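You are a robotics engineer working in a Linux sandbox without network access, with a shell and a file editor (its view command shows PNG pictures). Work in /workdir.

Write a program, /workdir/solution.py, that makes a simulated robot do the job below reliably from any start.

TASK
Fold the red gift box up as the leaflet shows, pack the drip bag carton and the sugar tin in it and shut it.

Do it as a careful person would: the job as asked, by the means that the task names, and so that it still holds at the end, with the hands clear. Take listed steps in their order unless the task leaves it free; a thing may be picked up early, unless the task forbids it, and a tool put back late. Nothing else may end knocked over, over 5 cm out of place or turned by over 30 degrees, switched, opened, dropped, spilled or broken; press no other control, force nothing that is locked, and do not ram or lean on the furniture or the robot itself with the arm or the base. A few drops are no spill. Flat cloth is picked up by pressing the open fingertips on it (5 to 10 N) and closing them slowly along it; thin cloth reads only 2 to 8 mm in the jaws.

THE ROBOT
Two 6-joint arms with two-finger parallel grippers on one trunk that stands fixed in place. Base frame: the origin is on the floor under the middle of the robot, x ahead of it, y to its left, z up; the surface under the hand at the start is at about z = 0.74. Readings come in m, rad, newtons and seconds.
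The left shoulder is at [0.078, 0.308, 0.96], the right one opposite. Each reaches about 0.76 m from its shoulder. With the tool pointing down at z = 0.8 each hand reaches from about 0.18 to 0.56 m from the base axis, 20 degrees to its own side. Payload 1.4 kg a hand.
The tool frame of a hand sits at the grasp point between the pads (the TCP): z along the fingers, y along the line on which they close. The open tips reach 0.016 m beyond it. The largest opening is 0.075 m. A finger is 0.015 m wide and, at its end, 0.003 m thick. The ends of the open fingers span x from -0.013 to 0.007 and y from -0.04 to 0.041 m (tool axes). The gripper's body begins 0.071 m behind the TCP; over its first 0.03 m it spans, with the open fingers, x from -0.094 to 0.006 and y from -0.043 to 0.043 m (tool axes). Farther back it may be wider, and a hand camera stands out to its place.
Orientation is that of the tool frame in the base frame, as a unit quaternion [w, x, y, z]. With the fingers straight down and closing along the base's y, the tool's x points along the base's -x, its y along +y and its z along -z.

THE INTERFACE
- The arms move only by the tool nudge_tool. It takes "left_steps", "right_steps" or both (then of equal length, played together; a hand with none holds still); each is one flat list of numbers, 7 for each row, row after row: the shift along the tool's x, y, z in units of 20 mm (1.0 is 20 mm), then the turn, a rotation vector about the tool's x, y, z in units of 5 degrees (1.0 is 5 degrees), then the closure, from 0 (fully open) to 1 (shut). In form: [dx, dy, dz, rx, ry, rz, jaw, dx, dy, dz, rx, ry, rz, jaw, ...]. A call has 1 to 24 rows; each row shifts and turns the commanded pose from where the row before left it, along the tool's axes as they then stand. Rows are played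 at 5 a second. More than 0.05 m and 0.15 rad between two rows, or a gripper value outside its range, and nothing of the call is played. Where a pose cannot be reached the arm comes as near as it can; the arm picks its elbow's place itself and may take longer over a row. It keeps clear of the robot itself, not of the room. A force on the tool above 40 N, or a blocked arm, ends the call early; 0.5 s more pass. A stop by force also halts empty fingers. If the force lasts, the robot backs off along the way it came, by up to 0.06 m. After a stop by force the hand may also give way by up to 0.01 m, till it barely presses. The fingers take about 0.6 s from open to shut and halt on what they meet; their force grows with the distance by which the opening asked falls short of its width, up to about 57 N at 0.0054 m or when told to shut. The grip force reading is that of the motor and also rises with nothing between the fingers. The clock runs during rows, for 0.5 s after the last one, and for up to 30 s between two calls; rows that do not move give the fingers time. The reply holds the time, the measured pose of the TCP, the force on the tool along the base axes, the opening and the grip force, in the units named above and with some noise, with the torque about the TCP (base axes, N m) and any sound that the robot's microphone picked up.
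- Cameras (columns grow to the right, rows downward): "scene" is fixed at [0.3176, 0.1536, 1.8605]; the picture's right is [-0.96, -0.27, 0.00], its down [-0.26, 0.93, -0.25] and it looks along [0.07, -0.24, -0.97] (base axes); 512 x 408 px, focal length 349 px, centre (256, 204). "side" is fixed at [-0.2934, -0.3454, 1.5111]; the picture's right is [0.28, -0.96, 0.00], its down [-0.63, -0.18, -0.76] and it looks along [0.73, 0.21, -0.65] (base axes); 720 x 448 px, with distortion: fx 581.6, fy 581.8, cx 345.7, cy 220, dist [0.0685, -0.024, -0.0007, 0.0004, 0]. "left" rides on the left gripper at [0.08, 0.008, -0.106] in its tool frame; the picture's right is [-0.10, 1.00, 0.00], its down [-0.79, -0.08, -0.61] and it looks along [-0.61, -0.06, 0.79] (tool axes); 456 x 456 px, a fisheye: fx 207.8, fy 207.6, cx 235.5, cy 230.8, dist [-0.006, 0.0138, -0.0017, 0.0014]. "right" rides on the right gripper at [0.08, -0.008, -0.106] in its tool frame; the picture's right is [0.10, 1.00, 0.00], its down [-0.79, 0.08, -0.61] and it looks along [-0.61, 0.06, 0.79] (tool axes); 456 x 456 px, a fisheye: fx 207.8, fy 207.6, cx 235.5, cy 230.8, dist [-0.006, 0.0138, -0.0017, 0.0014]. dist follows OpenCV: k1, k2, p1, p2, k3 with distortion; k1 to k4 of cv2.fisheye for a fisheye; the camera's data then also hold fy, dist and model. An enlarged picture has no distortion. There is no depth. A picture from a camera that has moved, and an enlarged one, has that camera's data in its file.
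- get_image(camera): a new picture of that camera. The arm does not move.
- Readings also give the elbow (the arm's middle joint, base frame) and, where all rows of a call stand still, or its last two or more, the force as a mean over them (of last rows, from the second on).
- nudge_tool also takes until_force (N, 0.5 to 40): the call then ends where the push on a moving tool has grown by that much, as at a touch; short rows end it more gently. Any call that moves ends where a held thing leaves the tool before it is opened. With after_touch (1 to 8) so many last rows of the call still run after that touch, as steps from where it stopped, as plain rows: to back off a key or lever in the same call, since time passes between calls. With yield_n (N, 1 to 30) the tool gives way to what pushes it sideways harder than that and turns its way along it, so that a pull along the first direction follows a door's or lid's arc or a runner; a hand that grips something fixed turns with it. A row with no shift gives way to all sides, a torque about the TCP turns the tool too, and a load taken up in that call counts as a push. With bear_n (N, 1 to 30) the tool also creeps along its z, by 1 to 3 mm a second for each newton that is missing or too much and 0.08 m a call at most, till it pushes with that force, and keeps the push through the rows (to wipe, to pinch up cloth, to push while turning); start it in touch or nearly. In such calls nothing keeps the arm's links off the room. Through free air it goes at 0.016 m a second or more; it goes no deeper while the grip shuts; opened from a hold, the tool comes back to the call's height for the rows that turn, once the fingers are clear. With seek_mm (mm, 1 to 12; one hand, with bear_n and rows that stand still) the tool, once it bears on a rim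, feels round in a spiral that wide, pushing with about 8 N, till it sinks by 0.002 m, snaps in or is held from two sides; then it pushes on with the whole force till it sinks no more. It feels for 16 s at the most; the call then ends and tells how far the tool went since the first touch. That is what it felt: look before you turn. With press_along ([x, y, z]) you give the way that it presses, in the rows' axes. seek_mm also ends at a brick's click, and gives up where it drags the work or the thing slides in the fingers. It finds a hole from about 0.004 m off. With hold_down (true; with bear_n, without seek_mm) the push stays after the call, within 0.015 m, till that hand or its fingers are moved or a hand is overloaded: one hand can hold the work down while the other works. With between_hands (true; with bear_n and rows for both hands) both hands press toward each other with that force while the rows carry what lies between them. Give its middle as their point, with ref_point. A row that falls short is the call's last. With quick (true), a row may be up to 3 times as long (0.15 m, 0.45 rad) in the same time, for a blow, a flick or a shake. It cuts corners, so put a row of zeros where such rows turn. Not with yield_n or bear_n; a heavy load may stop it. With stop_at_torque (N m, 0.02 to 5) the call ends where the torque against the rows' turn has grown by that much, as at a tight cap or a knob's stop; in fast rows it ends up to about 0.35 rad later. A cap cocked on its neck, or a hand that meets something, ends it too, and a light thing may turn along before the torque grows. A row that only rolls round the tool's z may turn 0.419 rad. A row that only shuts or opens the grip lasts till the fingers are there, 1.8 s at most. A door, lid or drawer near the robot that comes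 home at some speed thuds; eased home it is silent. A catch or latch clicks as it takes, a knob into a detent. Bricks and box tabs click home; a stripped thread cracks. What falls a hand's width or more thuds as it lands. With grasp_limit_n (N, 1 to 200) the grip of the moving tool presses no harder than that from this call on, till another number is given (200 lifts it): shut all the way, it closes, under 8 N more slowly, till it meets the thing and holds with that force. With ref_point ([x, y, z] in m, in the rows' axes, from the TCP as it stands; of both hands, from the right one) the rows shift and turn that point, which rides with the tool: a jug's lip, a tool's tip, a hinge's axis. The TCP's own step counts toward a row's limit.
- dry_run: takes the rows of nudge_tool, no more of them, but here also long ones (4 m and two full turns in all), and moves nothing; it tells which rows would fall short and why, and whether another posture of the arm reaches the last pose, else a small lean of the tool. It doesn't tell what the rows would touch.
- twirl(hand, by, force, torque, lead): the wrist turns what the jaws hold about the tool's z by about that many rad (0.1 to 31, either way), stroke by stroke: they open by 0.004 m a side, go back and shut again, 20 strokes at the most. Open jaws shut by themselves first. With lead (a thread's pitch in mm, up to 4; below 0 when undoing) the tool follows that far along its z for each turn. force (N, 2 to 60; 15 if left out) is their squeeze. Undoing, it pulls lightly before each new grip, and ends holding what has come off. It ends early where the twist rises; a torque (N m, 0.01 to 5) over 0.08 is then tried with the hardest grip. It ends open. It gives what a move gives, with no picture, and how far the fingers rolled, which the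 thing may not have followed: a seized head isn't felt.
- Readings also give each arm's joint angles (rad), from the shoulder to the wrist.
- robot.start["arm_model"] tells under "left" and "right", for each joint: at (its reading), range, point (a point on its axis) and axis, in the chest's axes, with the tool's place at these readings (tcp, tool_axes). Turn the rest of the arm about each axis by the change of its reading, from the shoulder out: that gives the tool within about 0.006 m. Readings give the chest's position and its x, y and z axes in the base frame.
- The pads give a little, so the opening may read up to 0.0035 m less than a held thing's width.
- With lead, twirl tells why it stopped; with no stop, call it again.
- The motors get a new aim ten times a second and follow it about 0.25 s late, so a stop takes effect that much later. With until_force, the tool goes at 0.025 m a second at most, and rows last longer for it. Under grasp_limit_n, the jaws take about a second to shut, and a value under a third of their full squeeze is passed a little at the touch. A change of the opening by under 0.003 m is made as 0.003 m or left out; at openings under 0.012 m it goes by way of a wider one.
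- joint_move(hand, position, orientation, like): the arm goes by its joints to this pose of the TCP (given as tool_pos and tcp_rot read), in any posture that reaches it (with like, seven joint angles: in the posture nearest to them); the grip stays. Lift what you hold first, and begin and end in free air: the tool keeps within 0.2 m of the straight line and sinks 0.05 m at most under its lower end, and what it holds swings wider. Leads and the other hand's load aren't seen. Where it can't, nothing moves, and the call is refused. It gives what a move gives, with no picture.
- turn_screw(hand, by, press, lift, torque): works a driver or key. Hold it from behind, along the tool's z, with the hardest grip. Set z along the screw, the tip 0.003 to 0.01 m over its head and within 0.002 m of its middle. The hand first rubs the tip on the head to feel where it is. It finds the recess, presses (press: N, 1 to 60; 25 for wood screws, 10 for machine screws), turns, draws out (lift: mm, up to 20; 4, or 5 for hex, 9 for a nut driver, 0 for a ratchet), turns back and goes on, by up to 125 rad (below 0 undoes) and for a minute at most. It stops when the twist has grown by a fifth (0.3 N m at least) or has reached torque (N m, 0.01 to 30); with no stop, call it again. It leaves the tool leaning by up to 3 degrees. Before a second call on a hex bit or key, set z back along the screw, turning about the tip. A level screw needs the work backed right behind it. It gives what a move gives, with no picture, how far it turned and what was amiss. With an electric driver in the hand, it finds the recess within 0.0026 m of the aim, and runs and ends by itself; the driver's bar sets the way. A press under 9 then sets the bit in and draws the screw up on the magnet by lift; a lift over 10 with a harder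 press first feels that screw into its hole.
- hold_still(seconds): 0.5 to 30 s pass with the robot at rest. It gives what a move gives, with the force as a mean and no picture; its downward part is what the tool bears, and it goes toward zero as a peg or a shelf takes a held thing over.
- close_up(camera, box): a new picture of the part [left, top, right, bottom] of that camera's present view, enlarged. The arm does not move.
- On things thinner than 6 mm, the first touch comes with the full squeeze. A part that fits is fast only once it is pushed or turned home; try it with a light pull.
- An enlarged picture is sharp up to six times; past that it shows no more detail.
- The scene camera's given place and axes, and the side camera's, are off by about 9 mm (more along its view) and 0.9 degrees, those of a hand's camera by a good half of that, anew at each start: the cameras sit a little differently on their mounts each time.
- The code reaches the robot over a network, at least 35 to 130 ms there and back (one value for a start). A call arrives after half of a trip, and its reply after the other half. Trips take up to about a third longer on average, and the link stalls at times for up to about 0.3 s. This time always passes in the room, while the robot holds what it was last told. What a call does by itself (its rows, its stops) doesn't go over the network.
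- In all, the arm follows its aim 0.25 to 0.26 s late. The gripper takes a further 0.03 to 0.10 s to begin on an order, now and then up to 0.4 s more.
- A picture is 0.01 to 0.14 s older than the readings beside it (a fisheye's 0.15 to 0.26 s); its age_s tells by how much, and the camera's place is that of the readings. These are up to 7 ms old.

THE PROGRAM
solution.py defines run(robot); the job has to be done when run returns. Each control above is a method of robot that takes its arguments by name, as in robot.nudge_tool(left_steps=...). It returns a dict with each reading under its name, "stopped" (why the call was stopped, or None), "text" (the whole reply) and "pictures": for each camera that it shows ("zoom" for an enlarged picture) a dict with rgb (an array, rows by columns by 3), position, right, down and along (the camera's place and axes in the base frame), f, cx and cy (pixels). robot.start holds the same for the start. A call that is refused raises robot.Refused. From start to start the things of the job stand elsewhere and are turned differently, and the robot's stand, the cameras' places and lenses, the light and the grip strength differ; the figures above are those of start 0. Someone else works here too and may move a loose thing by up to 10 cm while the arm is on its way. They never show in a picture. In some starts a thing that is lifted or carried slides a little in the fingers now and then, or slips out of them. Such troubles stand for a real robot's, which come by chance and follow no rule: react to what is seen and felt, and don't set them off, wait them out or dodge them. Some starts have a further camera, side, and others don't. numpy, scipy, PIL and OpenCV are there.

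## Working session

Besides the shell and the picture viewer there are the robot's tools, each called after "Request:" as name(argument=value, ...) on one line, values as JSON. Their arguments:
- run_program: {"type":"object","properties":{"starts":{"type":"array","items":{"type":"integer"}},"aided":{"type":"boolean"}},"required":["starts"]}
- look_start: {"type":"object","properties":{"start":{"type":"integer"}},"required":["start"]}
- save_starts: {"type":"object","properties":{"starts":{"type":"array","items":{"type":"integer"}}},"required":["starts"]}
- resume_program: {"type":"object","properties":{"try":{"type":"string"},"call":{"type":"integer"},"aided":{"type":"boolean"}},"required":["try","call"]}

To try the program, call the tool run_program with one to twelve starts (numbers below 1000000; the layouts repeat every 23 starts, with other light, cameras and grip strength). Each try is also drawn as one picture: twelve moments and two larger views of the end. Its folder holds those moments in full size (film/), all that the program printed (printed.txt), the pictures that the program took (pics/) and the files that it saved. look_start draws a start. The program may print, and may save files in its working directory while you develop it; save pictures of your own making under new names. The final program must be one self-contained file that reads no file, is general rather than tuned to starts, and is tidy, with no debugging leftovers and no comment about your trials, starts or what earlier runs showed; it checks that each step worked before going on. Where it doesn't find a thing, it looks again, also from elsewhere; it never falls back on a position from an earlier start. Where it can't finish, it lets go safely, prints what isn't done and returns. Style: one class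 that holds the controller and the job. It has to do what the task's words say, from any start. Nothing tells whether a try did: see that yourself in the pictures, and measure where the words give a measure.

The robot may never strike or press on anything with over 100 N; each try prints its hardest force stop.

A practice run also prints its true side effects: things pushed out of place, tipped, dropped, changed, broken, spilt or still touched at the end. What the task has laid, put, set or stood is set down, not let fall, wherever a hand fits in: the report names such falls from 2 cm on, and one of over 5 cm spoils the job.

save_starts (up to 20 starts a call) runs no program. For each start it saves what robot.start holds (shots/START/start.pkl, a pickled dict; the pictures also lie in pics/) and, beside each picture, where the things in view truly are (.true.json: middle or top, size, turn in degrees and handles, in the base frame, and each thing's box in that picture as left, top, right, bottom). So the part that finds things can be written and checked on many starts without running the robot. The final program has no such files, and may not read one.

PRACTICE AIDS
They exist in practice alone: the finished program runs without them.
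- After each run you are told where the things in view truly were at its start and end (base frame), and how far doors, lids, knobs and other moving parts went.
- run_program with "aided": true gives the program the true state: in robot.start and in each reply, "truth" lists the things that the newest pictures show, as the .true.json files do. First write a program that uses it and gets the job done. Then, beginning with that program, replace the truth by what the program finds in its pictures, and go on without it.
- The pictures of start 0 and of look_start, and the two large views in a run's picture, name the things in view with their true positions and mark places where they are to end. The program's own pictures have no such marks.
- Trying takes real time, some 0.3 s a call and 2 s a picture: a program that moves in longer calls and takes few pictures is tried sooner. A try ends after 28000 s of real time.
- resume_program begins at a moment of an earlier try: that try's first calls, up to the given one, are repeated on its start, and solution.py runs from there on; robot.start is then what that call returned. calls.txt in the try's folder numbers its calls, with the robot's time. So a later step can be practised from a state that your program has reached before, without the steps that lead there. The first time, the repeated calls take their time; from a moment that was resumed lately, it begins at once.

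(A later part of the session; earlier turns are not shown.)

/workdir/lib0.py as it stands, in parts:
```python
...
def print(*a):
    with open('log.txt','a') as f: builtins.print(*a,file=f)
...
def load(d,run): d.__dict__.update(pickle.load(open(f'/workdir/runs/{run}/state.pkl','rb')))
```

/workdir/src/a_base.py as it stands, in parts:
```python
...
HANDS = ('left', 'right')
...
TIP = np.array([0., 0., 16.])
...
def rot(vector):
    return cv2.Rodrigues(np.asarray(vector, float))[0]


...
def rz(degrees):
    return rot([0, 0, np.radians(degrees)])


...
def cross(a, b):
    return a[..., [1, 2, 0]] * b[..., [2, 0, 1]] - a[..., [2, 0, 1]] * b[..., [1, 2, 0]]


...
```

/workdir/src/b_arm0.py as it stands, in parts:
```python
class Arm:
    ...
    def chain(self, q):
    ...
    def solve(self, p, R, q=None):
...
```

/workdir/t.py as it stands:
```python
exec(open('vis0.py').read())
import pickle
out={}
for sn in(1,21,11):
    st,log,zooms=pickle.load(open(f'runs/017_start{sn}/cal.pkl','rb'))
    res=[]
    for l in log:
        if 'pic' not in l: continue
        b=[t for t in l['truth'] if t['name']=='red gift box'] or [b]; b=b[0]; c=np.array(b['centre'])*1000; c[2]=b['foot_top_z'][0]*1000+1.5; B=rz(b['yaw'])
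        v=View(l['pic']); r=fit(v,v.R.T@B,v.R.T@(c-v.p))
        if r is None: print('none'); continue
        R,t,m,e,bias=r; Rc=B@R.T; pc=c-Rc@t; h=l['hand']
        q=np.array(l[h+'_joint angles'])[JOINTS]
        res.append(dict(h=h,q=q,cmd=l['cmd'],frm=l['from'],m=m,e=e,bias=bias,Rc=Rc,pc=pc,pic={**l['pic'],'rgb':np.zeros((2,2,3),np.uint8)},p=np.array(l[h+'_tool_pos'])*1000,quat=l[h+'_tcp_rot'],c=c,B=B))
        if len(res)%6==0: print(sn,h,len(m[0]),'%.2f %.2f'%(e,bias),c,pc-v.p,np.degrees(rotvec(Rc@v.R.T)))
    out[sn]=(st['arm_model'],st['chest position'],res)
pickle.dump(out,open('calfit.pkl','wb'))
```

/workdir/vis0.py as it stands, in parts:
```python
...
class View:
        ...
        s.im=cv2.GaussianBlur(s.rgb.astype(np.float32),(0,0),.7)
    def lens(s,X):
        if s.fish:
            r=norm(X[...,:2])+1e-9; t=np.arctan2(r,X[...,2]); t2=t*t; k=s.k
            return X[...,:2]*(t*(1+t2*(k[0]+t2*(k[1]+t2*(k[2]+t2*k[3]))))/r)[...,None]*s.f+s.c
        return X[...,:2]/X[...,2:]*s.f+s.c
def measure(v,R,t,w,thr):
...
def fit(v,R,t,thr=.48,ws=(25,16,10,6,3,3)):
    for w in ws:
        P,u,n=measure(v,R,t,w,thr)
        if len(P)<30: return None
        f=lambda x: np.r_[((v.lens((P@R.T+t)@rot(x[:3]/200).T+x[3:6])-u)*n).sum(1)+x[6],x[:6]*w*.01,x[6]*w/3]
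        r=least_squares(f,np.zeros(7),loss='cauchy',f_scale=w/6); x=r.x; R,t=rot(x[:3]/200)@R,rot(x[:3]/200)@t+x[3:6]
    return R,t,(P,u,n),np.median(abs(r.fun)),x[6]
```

```bash
cd /workdir && cat > t2.py <<'E'
exec(open('vis0.py').read())
import pickle,json,glob
d=cv2.distanceTransform(mask,cv2.DIST_L2,3)/4; big=cv2.copyMakeBorder(mask,200,200,200,200,0); do=cv2.distanceTransform(1-big,cv2.DIST_L2,3)/4
I=np.argwhere(d[::16,::16]>22)[:,::-1]*4.-[225,150]; O=np.argwhere((do[::16,::16]>25)&(do[::16,::16]<50))[:,::-1]*4.-[275,200]
for sn in range(23):
    st=pickle.load(open(f'shots/{sn}/start.pkl','rb'))
    b=[t for f in glob.glob(f'shots/{sn}/pics/*.true.json') for t in json.load(open(f))['things'] if t['name']=='red gift box'][0]
    s=f'{sn:2d} '
    for cam in('scene','left','right'):
        v=View(st['pictures'][cam]); F=[]
        for X in(I,O):
            u=v.lens((np.c_[X,0*X[:,0]]@rz(b['yaw']).T+np.array(b['centre'])*1000-v.p)@v.R).astype(np.float32)
            c=cv2.remap(v.im,u[None,:,0],u[None,:,1],1)[0]; c=c[(c[:,0]-c[:,2]>.2*c[:,0]+8)]
            F.append(np.c_[(c[:,0]-c[:,1])/c[:,0],60*(c[:,1]-c[:,2])/(c[:,0]-c[:,1:].min(1))])
        if min(map(len,F))<50: s+=' '*48; continue
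        s+='| s %.2f %.2f / %.2f %.2f  h %3.0f %3.0f / %3.0f %3.0f '%(*np.percentile(F[0][:,0],[50,5]),*np.percentile(F[1][:,0],[95,50]),*np.percentile(F[0][:,1],[50,95]),*np.percentile(F[1][:,1],[5,50]))
    print(s)
E
python t2.py
```

```text
 0 | s 0.55 0.52 / 0.21 0.18  h  10  11 /  27  30 | s 0.54 0.49 / 0.55 0.22  h  10  12 /  10  21 | s 0.54 0.42 / 0.41 0.20  h  13  16 /  16  28 
 1 | s 0.55 0.52 / 0.24 0.18  h  11  12 /  33  35 | s 0.52 0.20 / 0.37 0.19  h   8  33 /  18  33 | s 0.55 0.26 / 0.24 0.21  h   6  27 /  30  33 
 2 | s 0.66 0.63 / 0.21 0.16  h  13  13 /  25  40 | s 0.58 0.53 / 0.27 0.10  h  15  16 /  18  46 | s 0.63 0.60 / 0.47 0.13  h   9  10 /  15  42 
 3 | s 0.55 0.52 / 0.29 0.24  h  13  13 /  25  26 | s 0.56 0.35 / 0.51 0.28  h  13  22 /  14  26 | s 0.53 0.49 / 0.27 0.19  h   8   9 /  25  31 
 4 | s 0.68 0.65 / 0.30 0.26  h  -3  -3 /  16  20 | s 0.61 0.36 / 0.24 0.18  h  -0  13 /  24  30 | s 0.64 0.62 / 0.31 0.27  h  -2  -2 /  15  18 
 5 | s 0.55 0.52 / 0.27 0.23  h   4   4 /  14  17 | s 0.61 0.54 / 0.54 0.29  h   1   2 /   4  16 | s 0.48 0.16 / 0.18 0.15  h   9  32 /  30  34 
 6 | s 0.57 0.55 / 0.11 0.09  h   2   3 /  45  46 | s 0.60 0.45 / 0.59 0.11  h  -5  -0 /  -5  45 | s 0.58 0.41 / 0.07 0.05  h  -0   9 /  50  53 
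 7 | s 0.55 0.52 / 0.24 0.19  h  10  11 /  32  34 | s 0.49 0.37 / 0.20 0.17  h  11  18 /  33  36 | s 0.55 0.52 / 0.23 0.18  h   6   6 /  29  32 
 8 | s 0.67 0.64 / 0.42 0.37  h  -4  -3 /  16  18 | s 0.67 0.19 / 0.40 0.34  h   4  29 /  22  25 | s 0.62 0.45 / 0.35 0.31  h  -2  11 /  21  23 
 9 | s 0.57 0.54 / 0.20 0.16  h  -7  -6 /  37  39 | s 0.54 0.49 / 0.30 0.15  h  -3  -2 /  20  41 | s 0.50 0.47 / 0.50 0.07  h   5   6 /   5  52 
10 | s 0.61 0.42 / 0.25 0.21  h  14  17 /  30  33 | s 0.60 0.56 / 0.40 0.21  h  11  12 /  19  31 | s 0.64 0.32 / 0.32 0.28  h  12  22 /  16  26 
11 | s 0.60 0.50 / 0.31 0.26  h  -5  -3 /  13  17 | s 0.62 0.40 / 0.64 0.32  h   2  10 /   1  19 | s 0.68 0.62 / 0.63 0.34  h  -8  -7 /  -6  12 
12 | s 0.69 0.66 / 0.17 0.13  h  -4  -3 /  40  42 | s 0.67 0.57 / 0.30 0.10  h  -0   3 /  25  48 | s 0.70 0.19 / 0.58 0.17  h  -4  36 /  -3  38 
13 | s 0.65 0.49 / 0.26 0.22  h   1   1 /  26  28 | s 0.65 0.55 / 0.24 0.19  h   2   3 /  29  31 | s 0.64 0.57 / 0.64 0.18  h   2   4 /   2  34 
14 | s 0.55 0.53 / 0.23 0.19  h   9   9 /  33  34 | s 0.53 0.16 / 0.48 0.17  h   7  39 /   9  38 | s 0.52 0.48 / 0.21 0.18  h   9   9 /  33  36 
15 | s 0.69 0.66 / 0.31 0.27  h  -3  -2 /  25  27 | s 0.64 0.58 / 0.59 0.28  h  -2  -1 /   2  28 | s 0.68 0.65 / 0.32 0.28  h   2   3 /  28  31 
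16 | s 0.64 0.61 / 0.24 0.19  h  -9  -8 /  21  25 | s 0.68 0.53 / 0.32 0.27  h -10  -6 /  14  16 | s 0.61 0.58 / 0.39 0.13  h  -7  -5 /   8  37 
17 | s 0.63 0.60 / 0.24 0.20  h   9   9 /  31  34 | s 0.63 0.49 / 0.26 0.21  h   8  10 /  30  35 | s 0.56 0.17 / 0.50 0.19  h   7  35 /   8  34 
18 | s 0.63 0.58 / 0.19 0.15  h  -6  -5 /  32  35 | s 0.60 0.40 / 0.60 0.13  h  -8   0 /  -9  35 | s 0.63 0.60 / 0.20 0.17  h  -9  -8 /  26  28 
19 | s 0.56 0.40 / 0.47 0.16  h   8  13 /  13  37 | s 0.56 0.54 / 0.36 0.19  h   4   5 /  18  33 | s 0.57 0.49 / 0.22 0.16  h   8   9 /  32  38 
20 | s 0.54 0.51 / 0.31 0.26  h  10  11 /  18  22 | s 0.62 0.36 / 0.43 0.38  h  12  22 /  19  22 | s 0.55 0.53 / 0.33 0.29  h  10  11 /  19  22 
21 | s 0.62 0.46 / 0.28 0.24  h  -1  -1 /  24  26 | s 0.55 0.43 / 0.17 0.13  h   4   7 /  37  39 | s 0.57 0.53 / 0.25 0.21  h   1   2 /  27  29 
22 | s 0.50 0.44 / 0.30 0.23  h   9  13 /  20  24 | s 0.52 0.44 / 0.54 0.30  h  14  17 /  13  27 | s 0.53 0.30 / 0.42 0.31  h  13  24 /  19  24 
```

```bash
cd /workdir && python - <<'E'
s=open('vis0.py').read()
s=s.replace("    def lens(s,X):","""        c=s.im[::3,::3].reshape(-1,3); c=c[c[:,0]-c[:,2]>.2*c[:,0]+8]; r=(c[:,0]-c[:,1])/(c[:,0]+10); s.thr=(np.median(r[r>.41])+np.median(r[r<.41]))/2
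    def lens(s,X):""").replace("P,u,n=measure(v,R,t,w,thr)","P,u,n=measure(v,R,t,w,v.thr)")
open('vis0.py','w').write(s)
E
python t.py
cat > t3.py <<'E'
exec(open('vis0.py').read())
import pickle,sys
D=pickle.load(open('calfit.pkl','rb'))
def grav(a,q):
    p,R,P,A=a.chain(q); 
    C=[(P[1]+P[2])/2,(P[2]+P[3])/2,P[4],P[5],p+R@[-30,0,-100]]; M=[1.5,1.,.45,.4,.75]
    return np.array([sum(np.cross(C[k]-P[j],[0,0,-9.81*M[k]])@A[j] for k in range(max(j-1,0),5)) for j in range(6)])/1000
for sn,(am,ch,res) in D.items():
  for h in HANDS:
    a=Arm(am[h],np.array(ch)); L=[r for r in res if r['h']==h and r['e']<.45 and len(r['m'][0])>80]
    for r in L:
        r['v']=v=View(r['pic']); p,R=a.chain(r['q'])[:2]; Rr=Rotation.from_quat(np.roll(r['quat'],-1)).as_matrix(); r['Rr']=Rr; r['nom']=(p,R); r['g']=grav(a,r['q']); r['mp']=Rr.T@(v.p-r['p']); r['mR']=Rr.T@v.R
    mp=np.mean([r['mp'] for r in L],0); mR=Rotation.from_matrix([r['mR'] for r in L]).mean().as_matrix()
    def cam(r,x):
        q=r['q']+(x[:6]+x[18:24]*r['g']+x[24:30]*np.sign(r['cmd']-r['frm'])+x[30:36]*(r['q']-[0,.8,1.3,1.1,1.57,0]))*np.pi/180
        p,R=a.chain(q)[:2]; p=p+r['p']-r['nom'][0]
        return p+R@(mp+x[6:9]),R@rot(np.radians(x[9:12]))@mR
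    def f(x,sg):
        o=[]
        for r in L:
            p,R=cam(r,x); P,u,n=[k[::4] for k in r['m']]; v=r['v']
            U=v.lens((P@(rot(np.radians(x[15:18]))@r['B']).T+r['c']+x[12:15]-p)@R); U=(U-v.c)*(1+x[36]/100)+v.c+x[37:39]
            o.append(((U-u)*n).sum(1))
        return np.concatenate(o)
    base=np.r_[[3]*6,[5]*3,[1]*3,.5,.5,.5,0,0,.5,[0]*21]
    for name,add in(('off',{}),('+grav',{19:1,20:1,21:3,22:3,23:3}),('+back',{**{19:1,20:1,21:3,22:3,23:3},**{i:1 for i in range(24,30)}}),('+gain+lens',{**{19:1,20:1,21:3,22:3,23:3},**{i:1 for i in range(24,39)}})):
        sg=base.copy()
        for k in add: sg[k]=add[k]
        I=np.nonzero(sg)[0]
        def g(y):
            x=np.zeros(39); x[I]=y; return np.r_[f(x,sg),y/sg[I]*.5]
        s=least_squares(g,np.zeros(len(I)),loss='soft_l1',max_nfev=25); x=np.zeros(39); x[I]=s.x
        E=[]
        for r in L:
            p,R=cam(r,x); t=mR.T@(TIP-mp); Bx=rot(np.radians(x[15:18])); E.append(p+R@t-(Bx@(r['pc']+r['Rc']@t-r['c'])+r['c']+x[12:15]))
        print(sn,h,name,'px %.2f'%np.mean(abs(s.fun)),'tip',np.std(E,0),'off',x[:6],'cam',x[6:12],'g',x[19:24],'b',x[24:30],x[30:] if name[-1]=='s' else '')
E
python t3.py 2>&1 | grep -v -i warn
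```

```text
1 left 285 0.25 -0.00 [446.   -7.  746.5] [-8.78  4.88  0.34] [-0.43  0.61 -2.29]
1 left 267 0.17 0.16 [446.   -7.  746.5] [0.63 9.59 0.21] [-0.26  1.22 -1.31]
1 left 316 0.19 0.18 [446.   -7.  746.5] [-3.65  6.17  1.42] [-1.71  0.69 -1.2 ]
1 left 163 0.17 0.20 [446.   -7.  746.5] [-0.63 11.18 -0.96] [-1.16  0.39 -1.29]
1 left 237 0.18 0.07 [446.   -7.  746.5] [-6.66  9.45  5.9 ] [-1.39 -0.69 -1.74]
1 right 221 0.19 0.19 [446.   -7.  746.5] [ 6.2  -0.56  3.12] [-0.57  1.35  0.93]
1 right 263 0.24 0.02 [446.   -7.  746.5] [ 4.2  -4.59  0.19] [-2.2   1.07  1.09]
1 right 219 0.16 0.22 [446.   -7.  746.5] [ 1.47 -2.64 -0.36] [-1.58  1.7   0.85]
1 right 167 0.17 0.03 [446.   -7.  746.5] [2.66 3.37 0.72] [-0.24  2.2   0.78]
1 right 142 0.12 0.36 [446.   -7.  746.5] [ 9.59 -3.41 -0.71] [-1.09  1.16  0.72]
21 left 339 0.24 -0.13 [458.  -28.  742.5] [-12.81   5.24  -4.49] [ 4.88 -1.77 -2.84]
21 left 203 0.11 0.33 [458.  -28.  742.5] [ 0.54 -8.67 17.57] [ 3.93 -0.94 -3.66]
21 left 276 0.12 0.20 [458.  -28.  742.5] [1.39 5.58 9.56] [ 2.54 -1.56 -4.79]
21 left 231 0.17 0.03 [458.  -28.  742.5] [9.24 5.44 4.61] [ 1.76 -3.79 -3.71]
21 left 259 0.19 -0.22 [458.  -28.  742.5] [-10.87   3.23  -6.08] [ 3.94 -3.04 -2.49]
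21 right 239 0.16 0.10 [458.  -28.  742.5] [-6.44  1.69 -5.24] [-0.44 -1.6   1.8 ]
21 right 219 0.21 -0.04 [458.  -28.  742.5] [-0.75 -2.32 -5.27] [-1.42 -1.34  1.13]
21 right 165 0.13 0.37 [458.  -28.  742.5] [-1.95 -3.22 -2.71] [-0.78 -1.21  1.65]
21 right 176 0.11 0.38 [458.  -28.  742.5] [-4.24  0.42 -2.3 ] [-0.66 -0.59  1.82]
21 right 204 0.21 -0.15 [458.  -28.  742.5] [-2.76  1.91 -7.96] [-0.52 -0.85  1.6 ]
11 left 228 0.24 0.16 [494.   10.  732.5] [ 15.3    9.05 -12.74] [5.54 1.99 0.92]
11 left 212 0.13 0.18 [494.   10.  732.5] [13.96 -2.64 -6.23] [5.51 1.11 0.91]
11 left 272 0.15 0.08 [494.   10.  732.5] [ 6.44 -0.86 -2.19] [5.05 2.95 0.11]
11 left 154 0.15 0.07 [494.   10.  732.5] [10.25  2.96 -2.56] [5.92 1.29 0.49]
11 left 225 0.20 -0.01 [494.   10.  732.5] [ 15.36  -1.55 -13.57] [4.4  3.45 0.88]
11 right 255 0.18 0.27 [494.   10.  732.5] [ 7.24  1.86 -6.32] [-2.64  0.12  1.44]
11 right 265 0.32 -0.24 [494.   10.  732.5] [10.79 -3.02 -4.32] [-3.49 -0.25  0.64]
11 right 277 0.18 0.04 [494.   10.  732.5] [ 3.61  2.08 -4.98] [-3.08  0.16  1.3 ]
11 right 194 0.16 0.16 [494.   10.  732.5] [ 7.39  4.28 -3.87] [-1.99  1.12  1.39]
11 right 235 0.20 0.04 [494.   10.  732.5] [  9.48  -6.35 -12.63] [-3.11 -0.31  1.26]
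  return _methods._mean(a, axis=axis, dtype=dtype,
  ret = ret.dtype.type(ret / rcount)
1 left off px 0.76 tip [0.8  1.16 1.1 ] off [-1.01  0.29  0.53 -0.97 -2.16 -1.06] cam [ 5.27 -2.97 -8.44  0.26  0.13  0.39] g [0. 0. 0. 0. 0.] b [0. 0. 0. 0. 0. 0.] 
1 left +grav px 0.71 tip [0.55 1.15 1.14] off [-0.95 -2.32  1.26 -0.6  -2.13 -0.99] cam [ 4.82 -2.82 -7.81  0.24  0.22  0.37] g [0.11 0.01 0.15 0.31 1.26] b [0. 0. 0. 0. 0. 0.] 
1 left +back px 0.56 tip [0.33 0.72 1.17] off [-0.93 -1.56  0.95 -0.89 -2.07 -0.97] cam [ 4.75 -2.55 -6.6   0.25  0.18  0.35] g [0.08 0.01 0.32 0.42 0.37] b [-0.13  0.01 -0.01 -0.01  0.01 -0.02] 
1 left +gain+lens px 0.54 tip [2.3  1.68 1.55] off [-0.82 -0.66  0.29 -0.95 -2.06 -0.65] cam [ 5.03 -0.73 -6.34 -0.54  0.6   0.16] g [ 0.04  0.08  0.33  0.27 -1.68] b [-0.13  0.01 -0.02 -0.01  0.01 -0.02] [-0.13  0.21  0.13  0.16 -0.03 -0.04 -0.    3.85 -2.14]
1 right off px 0.58 tip [0.93 0.67 0.68] off [-0.27  0.1   0.82  1.27 -0.39 -0.72] cam [-3.43  3.57 -2.87 -0.23  0.01 -0.36] g [0. 0. 0. 0. 0.] b [0. 0. 0. 0. 0. 0.] 
1 right +grav px 0.51 tip [0.68 0.64 0.79] off [-0.14 -2.63  1.89  1.7  -0.34 -0.8 ] cam [-3.83  3.54 -0.97 -0.33  0.14 -0.36] g [ 0.12 -0.09  0.37  0.55 -0.86] b [0. 0. 0. 0. 0. 0.] 
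1 right +back px 0.44 tip [0.52 0.44 0.75] off [-0.25 -1.82  1.4   1.47 -0.38 -0.76] cam [-3.77  3.53 -0.67 -0.29  0.11 -0.36] g [ 0.1  -0.06  0.42  0.55 -1.65] b [-0.1  -0.02  0.01  0.01 -0.01  0.03] 
1 right +gain+lens px 0.41 tip [0.52 0.55 0.61] off [-0.15 -1.38  2.13  1.09 -0.35 -0.75] cam [-3.56  3.52 -1.43 -0.31  0.33 -0.35] g [ 0.11 -0.26  0.84  1.4  -1.67] b [-0.1  -0.01  0.01 -0.   -0.03 -0.  ] [-0.35 -0.82 -0.25  0.41  0.62  0.09 -0.04  0.11 -0.92]
21 left off px 0.53 tip [0.67 0.99 0.49] off [ 1.14  0.51 -0.32  0.21  2.08 -4.33] cam [ 7.76  2.52 -9.99 -0.49 -0.27  0.21] g [0. 0. 0. 0. 0.] b [0. 0. 0. 0. 0. 0.] 
21 left +grav px 0.48 tip [0.5  0.96 0.52] off [ 1.18 -1.09  0.09  0.48  2.06 -4.32] cam [ 7.67  2.42 -8.3  -0.54 -0.24  0.21] g [ 0.07 -0.01  0.26  0.45  2.  ] b [0. 0. 0. 0. 0. 0.] 
21 left +back px 0.38 tip [0.32 0.63 0.54] off [ 1.12 -0.68 -0.25  0.44  2.04 -4.32] cam [ 7.46  2.49 -8.01 -0.55 -0.26  0.21] g [ 0.06 -0.01  0.33  0.3   1.21] b [-0.11 -0.02 -0.01 -0.01 -0.04 -0.03] 
21 left +gain+lens px 0.37 tip [0.51 0.61 0.52] off [ 1.14  0.09 -0.79  0.49  2.07 -4.34] cam [ 7.28  2.32 -6.89 -0.54 -0.13  0.22] g [ 0.    0.07  0.21 -1.11  1.1 ] b [-0.1  -0.02 -0.01 -0.   -0.02 -0.01] [-0.01  0.27  0.04 -0.06 -0.85 -0.03 -0.23 -0.31 -1.  ]
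21 right off px 0.72 tip [1.07 1.04 1.1 ] off [ 0.27  0.29  0.3  -0.68  0.77 -0.96] cam [ 4.18  4.21  1.69  0.08 -0.03 -0.48] g [0. 0. 0. 0. 0.] b [0. 0. 0. 0. 0. 0.] 
21 right +grav px 0.64 tip [0.73 0.86 1.12] off [ 0.37 -3.    1.46  0.03  0.87 -1.  ] cam [ 3.32  4.32  2.58 -0.05  0.18 -0.49] g [ 0.15 -0.11  0.37  0.46 -0.09] b [0. 0. 0. 0. 0. 0.] 
21 right +back px 0.54 tip [0.5  0.64 1.08] off [ 0.27 -2.09  0.88 -0.2   0.82 -0.97] cam [ 3.34  4.15  3.03 -0.04  0.15 -0.47] g [ 0.11 -0.06  0.38  0.47 -0.4 ] b [-0.12 -0.02  0.01  0.01 -0.02  0.  ] 
21 right +gain+lens px 0.48 tip [1.04 0.73 1.15] off [ 0.48 -1.88  2.16 -0.79  0.9  -0.9 ] cam [ 2.77  3.7   3.08  0.09  0.64 -0.42] g [ 0.17 -0.35  0.69  0.47 -0.5 ] b [-0.11 -0.01  0.   -0.   -0.02 -0.01] [-0.36 -1.34 -0.42  0.24  0.21  0.1  -0.55 -0.83 -2.44]
11 left off px 1.01 tip [1.66 1.63 1.09] off [ 0.39  1.47 -1.04  4.74  2.61 -0.16] cam [-1.51  0.59  6.98 -0.16 -0.13 -0.04] g [0. 0. 0. 0. 0.] b [0. 0. 0. 0. 0. 0.] 
11 left +grav px 0.87 tip [1.4  1.44 0.9 ] off [ 0.55 -1.88  0.25  5.41  2.64  0.02] cam [-2.33  0.23  8.96 -0.32  0.05 -0.03] g [ 0.15 -0.16  0.62  0.08  6.81] b [0. 0. 0. 0. 0. 0.] 
11 left +back px 0.78 tip [1.28 1.04 0.86] off [ 0.48 -1.02 -0.27  5.17  2.67  0.05] cam [-2.65  0.55  9.79 -0.28  0.04 -0.07] g [ 0.12 -0.12  0.71  0.07  6.84] b [-0.16 -0.01 -0.01  0.01  0.02  0.07] 
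11 left +gain+lens px 0.67 tip [3.12 1.93 1.42] off [ 0.73  5.12 -1.78  3.99  2.62  0.31] cam [-1.82  2.48  7.62 -1.04  0.9  -0.25] g [-0.33  0.2   0.58  2.28  1.32] b [-0.15  0.01 -0.   -0.02  0.    0.05] [-0.64  1.9  -0.43  0.07  1.54 -0.05 -0.1   3.6  -3.62]
11 right off px 0.95 tip [1.23 0.93 1.58] off [ 0.58 -0.34  1.77  1.07  1.39 -0.51] cam [-6.56  1.36  3.68  0.07 -0.05 -0.14] g [0. 0. 0. 0. 0.] b [0. 0. 0. 0. 0. 0.] 
11 right +grav px 0.84 tip [0.99 1.1  1.41] off [ 0.75 -5.29  3.8   2.47  1.45 -0.64] cam [-7.72  1.39  4.45 -0.04  0.2  -0.15] g [ 0.24 -0.31  0.5   0.55 -2.51] b [0. 0. 0. 0. 0. 0.] 
11 right +back px 0.67 tip [0.86 0.88 1.35] off [ 0.58 -3.67  2.94  2.08  1.38 -0.56] cam [-7.58  1.31  4.68  0.02  0.12 -0.14] g [ 0.17 -0.24  0.55  0.41 -4.28] b [-0.14 -0.03 -0.01  0.02 -0.01 -0.  ] 
11 right +gain+lens px 0.60 tip [0.87 0.86 1.33] off [ 0.72 -2.84  3.26  1.74  1.48 -0.4 ] cam [-7.4   1.12  4.32  0.22  0.61 -0.1 ] g [ 0.27 -0.62  1.29  0.6  -5.81] b [-0.13 -0.02 -0.02 -0.01 -0.01 -0.04] [-0.86 -2.07 -0.22  0.81  0.31  0.11 -0.27 -0.78 -2.56]
```

```bash
cd /workdir && cat > t3.py <<'E'
exec(open('vis0.py').read())
import pickle,sys
D=pickle.load(open('calfit.pkl','rb'))
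def tips(pic):
    c=cv2.GaussianBlur(pic['rgb'].astype(np.float32),(0,0),1); w=c[...,0]-c[...,2]
    dark=((w<.45*np.median(w[:200]))&(c[...,0]<150)).astype(np.uint8); n,lab,s,_=cv2.connectedComponentsWithStats(dark); out=[]
    for i in sorted(np.argsort(-s[1:,4])[:2]+1,key=lambda i:s[i,0]):
        y,x=np.nonzero(lab==i); out.append([x[y<y.min()+4].mean(),y.min()-.5])
    return np.array(out)
def grav(a,q):
    p,R,P,A=a.chain(q); 
    C=[(P[1]+P[2])/2,(P[2]+P[3])/2,P[4],P[5],p+R@[-30,0,-100]]; M=[1.5,1.,.45,.4,.75]
    return np.array([sum(np.cross(C[k]-P[j],[0,0,-9.81*M[k]])@A[j] for k in range(max(j-1,0),5)) for j in range(6)])/1000
for sn,(am,ch,res) in D.items():
  st,log,zooms=pickle.load(open(f'runs/017_start{sn}/cal.pkl','rb'))
  for h in HANDS:
    TZ=[(View(l['tipzoom']),tips(l['tipzoom']),l[h+'_opening']*1000) for l in log if 'tipzoom' in l and l['hand']==h and l[h+'_opening']>.02]
    a=Arm(am[h],np.array(ch)); L=[r for r in res if r['h']==h and r['e']<.45 and len(r['m'][0])>80]
    for r in L:
        r['v']=v=View(r['pic']); p,R=a.chain(r['q'])[:2]; Rr=Rotation.from_quat(np.roll(r['quat'],-1)).as_matrix(); r['Rr']=Rr; r['nom']=(p,R); r['g']=grav(a,r['q']); r['mp']=Rr.T@(v.p-r['p']); r['mR']=Rr.T@v.R
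    mp=np.mean([r['mp'] for r in L],0); mR=Rotation.from_matrix([r['mR'] for r in L]).mean().as_matrix()
    for r in L:
        R=r['v'].R@mR.T; r['q']=a.solve(r['p'],R,r['q'])[0]
    def cam(r,x):
        q=r['q']+(x[:6]+x[[18,18,18,19,19,19]]*r['g']+x[20]*np.sign(r['cmd']-r['frm'])*np.exp(-(r['g']/.1)**2)+x[21]*np.tanh(r['g']/.1)+x[22:28]*(r['q']-[0,.8,1.3,1.1,1.57,0]))*np.pi/180
        p,R,P,A=a.chain(q); p=p+x[28]*(P[2]-P[1])/264+x[29]*(P[3]-P[2])/250
        return p+R@(mp+x[6:9]),R@rot(np.radians(x[9:12]))@mR
    def f(x,sg):
        o=[]
        for r in L:
            p,R=cam(r,x); P,u,n=[k[::4] for k in r['m']]; v=r['v']
            U=v.lens((P*(1+x[33]/100)@(rot(np.radians(x[15:18]))@r['B']).T+r['c']+x[12:15]-p)@R); U=(U-v.c)*(1+x[36]/100)+v.c+x[37:39]
            o.append(((U-u)*n).sum(1))
        for v,u,op in TZ: o.append(3*(v.lens((np.array([[6,-op/2-1.2,16],[6,op/2+1.2,16]])+x[30:33]-mp-x[6:9])@rot(np.radians(x[9:12]))@mR)-u).ravel())
        return np.concatenate(o)
    base=np.r_[[3]*6,[5]*3,[1]*3,.5,.5,.5,0,0,.5,[0]*21]; base[30:33]=5; sg=base.copy()
    for name,add in(('flex',{18:1,19:2,20:1,21:1}),('tilt',{15:1,16:1,12:5,13:5,14:5}),('gain',{i:1 for i in range(22,28)}),('link',{28:3,29:3,33:1})):
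        for k in add: sg[k]=add[k]
        I=np.nonzero(sg)[0]
        def g(y):
            x=np.zeros(39); x[I]=y; return np.r_[f(x,sg),y/sg[I]*.5]
        s=least_squares(g,np.zeros(len(I)),loss='soft_l1',max_nfev=40); x=np.zeros(39); x[I]=s.x
        E=[]
        for r in L:
            p,R=cam(r,x); t=mR.T@(TIP-mp); Bx=rot(np.radians(x[15:18])); E.append(p+R@t-(Bx@(r['pc']+r['Rc']@t-r['c'])+r['c']+x[12:15]))
        print(sn,h[0],name,'px %.2f'%np.mean(abs(s.fun)),np.std(E,0),'off',x[:6],'fl',x[18:22],'tip',x[30:33],{'flex':f(x,sg)[-8:]/3,'tilt':x[12:17],'gain':x[22:28],'link':x[[28,29,33]]}[name])
E
python t3.py 2>/dev/null
```

```text
1 l flex px 1.25 [0.32 0.72 1.2 ] off [-0.94 -1.77  0.73 -1.17 -2.09 -1.69] fl [ 0.08  0.22 -0.11  0.15] tip [ 2.59 -0.39 -0.97] [   0.21   -8.27   -0.21   -7.33 -174.08   23.79  210.99   18.83]
1 l tilt px 1.04 [0.37 0.43 0.49] off [-0.7   0.3   0.33 -1.1  -2.46 -1.62] fl [ 0.04  0.14 -0.1   0.16] tip [ 2.33 -0.04 -1.4 ] [-4.01 -1.61 -7.48 -0.06  1.36]
1 l gain px 1.02 [0.34 0.44 0.49] off [-0.62 -0.01  0.12 -0.96 -2.44 -1.62] fl [ 0.05 -0.02 -0.1   0.18] tip [ 2.25  0.07 -1.49] [-0.11 -0.07 -0.03 -0.2  -0.01  0.1 ]
1 l link px 1.02 [0.35 0.47 0.5 ] off [-0.63 -0.05  0.01 -0.89 -2.44 -1.62] fl [ 0.06 -0.01 -0.1   0.18] tip [ 2.21  0.08 -1.62] [-0.47 -0.8  -0.08]
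1 r flex px 1.48 [0.53 0.32 0.77] off [-0.33 -0.96  0.73  1.18 -0.42  7.59] fl [ 0.05  0.2  -0.09  0.07] tip [-5.41 -7.49 -1.2 ] [   0.46   -4.89  121.79 -210.07   -0.45    4.61  -66.1   172.31]
1 r tilt px 1.37 [0.36 0.32 0.41] off [-0.48 -0.25  0.41  1.26 -0.54  7.53] fl [ 0.04  0.17 -0.08  0.13] tip [-5.46 -7.58 -1.16] [-9.71 -2.69 -3.48 -0.02  0.75]
1 r gain px 1.35 [0.33 0.27 0.39] off [-0.37  0.07  0.55  1.2  -0.53  7.52] fl [ 0.01  0.27 -0.08  0.12] tip [-5.45 -7.57 -1.76] [-0.19  0.09 -0.07  0.1   0.14  0.1 ]
1 r link px 1.35 [0.49 0.36 0.37] off [-0.46 -0.06  0.22  1.2  -0.54  7.53] fl [ 0.03  0.42 -0.08  0.13] tip [-4.87 -7.62 -1.52] [-0.7   0.37  0.46]
21 l flex px 0.85 [0.31 0.69 0.52] off [ 1.16 -0.61 -0.45  0.3   2.11 -4.24] fl [ 0.04  0.23 -0.09  0.08] tip [-2.69  2.9   2.03] [  14.99   -0.29    4.35    0.28 -129.73   13.19 -125.25  -16.97]
21 l tilt px 0.80 [0.31 0.71 0.4 ] off [ 0.82  0.26 -0.6   0.27  2.01 -4.16] fl [ 0.03  0.19 -0.08  0.12] tip [-2.95  3.01  1.88] [-2.11  4.45 -2.66  0.13  0.65]
21 l gain px 0.80 [0.31 0.71 0.41] off [ 0.77 -0.1  -0.33  0.41  2.   -4.18] fl [ 0.03  0.06 -0.08  0.1 ] tip [-2.72  2.92  2.07] [ 0.07  0.03 -0.15 -0.3  -0.26  0.  ]
21 l link px 0.79 [0.43 0.72 0.47] off [ 0.79 -0.07 -0.    0.2   1.98 -4.21] fl [ 0.03  0.15 -0.08  0.09] tip [-2.87  2.78  1.96] [-0.65  1.   -0.27]
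21 r flex px 0.56 [0.56 0.7  1.12] off [ 0.22 -1.31  0.12 -0.52  0.76 -1.16] fl [ 0.07  0.2  -0.11  0.05] tip [ 1.48  0.12 -3.11] [-0.18 -0.16  0.18  0.01  0.89  0.28 -0.82 -0.08]
21 r tilt px 0.37 [0.39 0.61 0.38] off [ 0.18  0.41 -0.42 -0.44  0.44 -1.11] fl [ 0.05  0.23 -0.09  0.12] tip [ 1.01 -0.23 -2.83] [-3.22 -1.04 -7.8  -0.16  1.4 ]
21 r gain px 0.36 [0.36 0.53 0.35] off [ 0.29  0.57 -0.18 -0.51  0.47 -1.11] fl [ 0.02  0.26 -0.09  0.11] tip [ 0.86 -0.14 -3.24] [-0.17  0.05 -0.15 -0.06  0.03  0.07]
21 r link px 0.36 [0.37 0.47 0.34] off [ 0.21  0.48 -0.74 -0.5   0.45 -1.11] fl [ 0.05  0.47 -0.09  0.11] tip [ 0.93 -0.06 -3.56] [-2.44 -1.33  0.04]
11 l flex px 0.91 [1.32 1.26 0.89] off [ 0.5  -0.2  -1.13  4.75  2.72  0.59] fl [ 0.07  0.6  -0.11 -0.01] tip [ 2.67  0.29 -0.31] [-0.2  -0.11  0.17 -0.09  1.35  0.1  -0.68  0.1 ]
11 l tilt px 0.67 [1.12 0.98 0.75] off [ 0.33  4.09 -2.33  4.56  2.58  0.87] fl [ 0.    0.72 -0.09  0.18] tip [ 1.88  0.45 -0.37] [-20.25   4.46 -23.12   1.19   2.43]
11 l gain px 0.64 [1.04 0.79 0.7 ] off [ 0.47  4.66 -1.03  3.79  2.52  0.83] fl [-0.1   1.26 -0.09  0.15] tip [ 2.18  0.64 -2.21] [-0.36  0.38 -0.22  0.64  0.57  0.05]
11 l link px 0.59 [0.88 0.81 0.57] off [ 0.06  2.99 -2.98  4.51  2.59  0.78] fl [-0.01  2.07 -0.1   0.1 ] tip [ 1.72  0.68 -4.39] [-12.6  -10.02  -0.21]
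11 r flex px 1.63 [0.97 0.7  1.57] off [ 0.33 -1.33  1.45  1.23  1.36 24.72] fl [ 0.05  0.26 -0.13  0.01] tip [ 12.85 -34.04 -32.23] [   2.28    0.43  154.99 -176.51  -32.34  -69.07   -0.75   22.03]
11 r tilt px 1.28 [0.42 0.49 0.5 ] off [-0.14  0.83  0.04  1.78  1.1  30.54] fl [ 0.03  0.27 -0.11  0.11] tip [  6.75 -41.35 -36.97] [-11.64  -5.59  -8.74  -0.18   1.69]
11 r gain px 1.20 [0.43 0.46 0.41] off [-0.05  0.99 -0.11  1.93  1.06 31.49] fl [ 0.02  0.56 -0.12  0.08] tip [  7.98 -40.47 -40.33] [-0.14  0.33  0.27  0.44  0.09  0.12]
11 r link px 1.21 [0.91 0.64 0.47] off [-0.18  0.96 -0.53  1.8   1.05 29.53] fl [ 0.05  0.78 -0.12  0.1 ] tip [ 10.45 -39.33 -36.09] [0.02 2.51 1.02]
```

```bash
cd /workdir && python - <<'E'
s=open('t3.py').read()
a=s.index("    dark=(("); b=s.index("def grav")
s=s[:a]+"""    dark=((w<.45*np.median(w[:200]))&(c[...,0]<150)).astype(np.uint8); out=[]
    for x0 in(0,228):
        n,lab,s,_=cv2.connectedComponentsWithStats(dark[:330,x0:x0+228]); i=s[1:,4].argmax()+1
        y,x=np.nonzero(lab==i); out.append([x0+x[y<y.min()+4].mean(),y.min()-.5])
    return np.array(out)
"""+s[b:]
s=s.replace("(('flex',{18:1,19:2,20:1,21:1}),('tilt',{15:1,16:1,12:5,13:5,14:5}),('gain',{i:1 for i in range(22,28)}),('link',{28:3,29:3,33:1}))","(('tilt',{18:1,19:2,20:1,21:1,15:1,16:1,12:5,13:5,14:5}),)")
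s+="        print(f(x,sg)[-8:]/3,x[6:12],[t[2] for t in TZ])\n        if sn==11 and h=='left': print(np.c_[E,[r['g'][3:] for r in L],[r['e'] for r in L],[len(r['m'][0]) for r in L]])\nprint(am['left'])\n"
open('t3.py','w').write(s)
E
python t3.py 2>/dev/null
```

```text
1 l tilt px 0.44 [0.37 0.43 0.49] off [-0.7   0.3   0.33 -1.1  -2.46 -1.17] fl [ 0.04  0.14 -0.1   0.16] tip [ 0.72  0.17 -3.29] [-4.01 -1.61 -7.48 -0.06  1.36]
[ -0.18   0.04   0.21  -0.28   0.88  -0.18 -29.31  20.2 ] [ 4.43 -2.81 -6.14  0.31  0.13 -0.02] [74.80000000000001, 37.8]
1 r tilt px 0.36 [0.36 0.32 0.41] off [-0.48 -0.24  0.41  1.26 -0.54 -0.84] fl [ 0.04  0.17 -0.08  0.13] tip [ 0.83 -0.17 -3.64] [-9.72 -2.68 -3.49 -0.02  0.75]
[-0.18 -0.12  0.18  0.21  0.73  0.36 -0.75 -0.9 ] [-3.5   3.42 -1.02 -0.34  0.05 -0.32] [75.0, 38.0]
21 l tilt px 0.35 [0.31 0.71 0.39] off [ 0.82  0.26 -0.6   0.27  2.01 -4.19] fl [ 0.03  0.19 -0.08  0.12] tip [ 0.87  0.52 -3.65] [-2.11  4.45 -2.65  0.12  0.65]
[-0.18  0.16  0.19 -0.19  1.02 -0.58 -1.29  0.79] [ 7.23  2.65 -7.93 -0.53 -0.27  0.18] [74.7, 37.6]
21 r tilt px 0.37 [0.39 0.61 0.38] off [ 0.18  0.41 -0.42 -0.44  0.44 -1.11] fl [ 0.05  0.23 -0.09  0.12] tip [ 1.01 -0.23 -2.83] [-3.22 -1.04 -7.8  -0.16  1.4 ]
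[-0.19 -0.16  0.18  0.01  0.91  0.28 -0.8  -0.08] [ 3.23  4.13  3.3  -0.05  0.16 -0.34] [75.1, 38.0]
11 l tilt px 0.67 [1.12 0.98 0.75] off [ 0.33  4.09 -2.33  4.56  2.58  0.87] fl [ 0.    0.72 -0.09  0.18] tip [ 1.88  0.45 -0.37] [-20.25   4.46 -23.12   1.19   2.43]
[-0.2  -0.1   0.17 -0.09  1.36  0.1  -0.68  0.1 ] [-3.86  2.3  10.67 -0.2   0.31  0.56] [74.5, 37.400000000000006]
[[  1.23   0.1   -1.6    0.44   0.25  -0.03   0.2  192.  ]
 [ -1.64   1.29  -0.75   0.37  -0.32   0.02   0.17 224.  ]
 [ -0.83   2.04  -0.26   0.02   0.16  -0.03   0.18 235.  ]
 [ -0.3   -2.06   1.05   1.24  -0.04   0.04   0.15 199.  ]
 [ -0.39  -0.29  -0.03   1.11  -0.1   -0.02   0.22 221.  ]
 [ -0.15  -0.55   0.19   1.08  -0.1   -0.02   0.24 228.  ]
 [ -0.66  -0.8    0.02   1.11  -0.09  -0.03   0.21 216.  ]
 [ -0.09   0.3   -0.28   0.99  -0.01   0.     0.17 242.  ]
 [  0.56   1.46   1.44   0.02   0.39  -0.05   0.17 249.  ]
 [ -2.66   0.7   -0.76   0.11  -0.12   0.01   0.2  323.  ]
 [  0.09   0.69   0.44   0.02   0.3   -0.01   0.18 276.  ]
 [ -0.27   0.22  -0.89   0.82  -0.37   0.05   0.13 212.  ]
 [  0.26   0.67  -0.06   0.8   -0.38   0.05   0.13 214.  ]
 [  0.1    0.34  -0.53   0.84  -0.37   0.05   0.16 214.  ]
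 [ -1.24   2.19  -1.98   0.19  -0.16   0.02   0.2  262.  ]
 [ -1.98   0.76  -0.72   0.48   0.06   0.02   0.13 171.  ]
 [  0.73  -0.13   0.94   0.54  -0.05  -0.     0.23 287.  ]
 [  2.13   0.37  -0.96   0.33  -0.06   0.01   0.15 272.  ]
 [  0.54  -0.89  -0.79   0.64   0.19   0.02   0.18 154.  ]
 [  1.86  -0.29  -0.69   0.62   0.2    0.02   0.18 166.  ]
 [  0.98  -0.67  -0.96   0.64   0.2    0.02   0.17 169.  ]
 [  0.43   0.15  -0.82   0.49  -0.15   0.03   0.18 228.  ]
 [  0.66   2.07   0.37   0.52  -0.01   0.01   0.2  301.  ]
 [ -0.93  -0.95  -1.16   0.6    0.13  -0.01   0.15 154.  ]
 [  1.12   0.25  -0.82   1.11  -0.08  -0.02   0.17 152.  ]
 [  1.76  -0.09  -1.14   0.14   0.05  -0.01   0.16 240.  ]
 [  1.57   0.29  -0.84   0.12   0.05  -0.01   0.14 244.  ]
 [  1.33   0.11  -1.12   0.14   0.05  -0.01   0.15 241.  ]
 [  0.22   0.47  -0.13   0.28   0.07  -0.01   0.17 188.  ]
 [  0.34  -1.62  -0.73   1.     0.29  -0.07   0.2  225.  ]]
11 r tilt px 0.72 [0.46 0.52 0.51] off [ 0.01  0.79  0.08  1.81  1.11 18.83] fl [ 0.03  0.24 -0.11  0.1 ] tip [ 16.95 -28.96 -26.85] [-12.41  -4.64  -8.2   -0.17   1.68]
[  1.64   3.96   5.64  19.2  -35.53 -78.42  -0.48  -7.05] [-15.76 -37.53   5.42  -0.13  -0.08 -19.54] [74.89999999999999, 38.1]
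{'at': [0.3098, 0.28257, 0.0, 1.64462, 1.20288, 1.56556, 0.31084], 'range': [[-2.58309, 3.01942], [-1.53589, 2.05949], [0.0, 0.0], [0.03491, 3.05433], [-1.53589, 1.53589], [0.03491, 3.10669], [-2.05949, 2.05949]], 'point': [[0.06, 0.3, -0.0409], [0.079, 0.2939, 0.0], [0.079, 0.2939, 0.0], [0.1491, 0.2714, 0.2535], [0.3877, 0.195, 0.2243], [0.4262, 0.1828, 0.1508], [0.3889, 0.1945, 0.115]], 'axis': [[0.0, 0.0, -1.0], [0.3049, 0.9524, 0.0], [0.0, 0.0, 0.0], [0.3049, 0.9524, 0.0], [0.3049, 0.9524, 0.0], [0.9523, -0.3049, 0.0115], [-0.0094, 0.0084, 0.9999]], 'slides': [False, False, False, False, False, False, False], 'tcp': [0.3461, 0.1934, -0.0164], 'tool_axes': [[-1.0, -0.0009, -0.0094], [-0.0008, 1.0, -0.0084], [0.0094, -0.0084, -0.9999]]}
```

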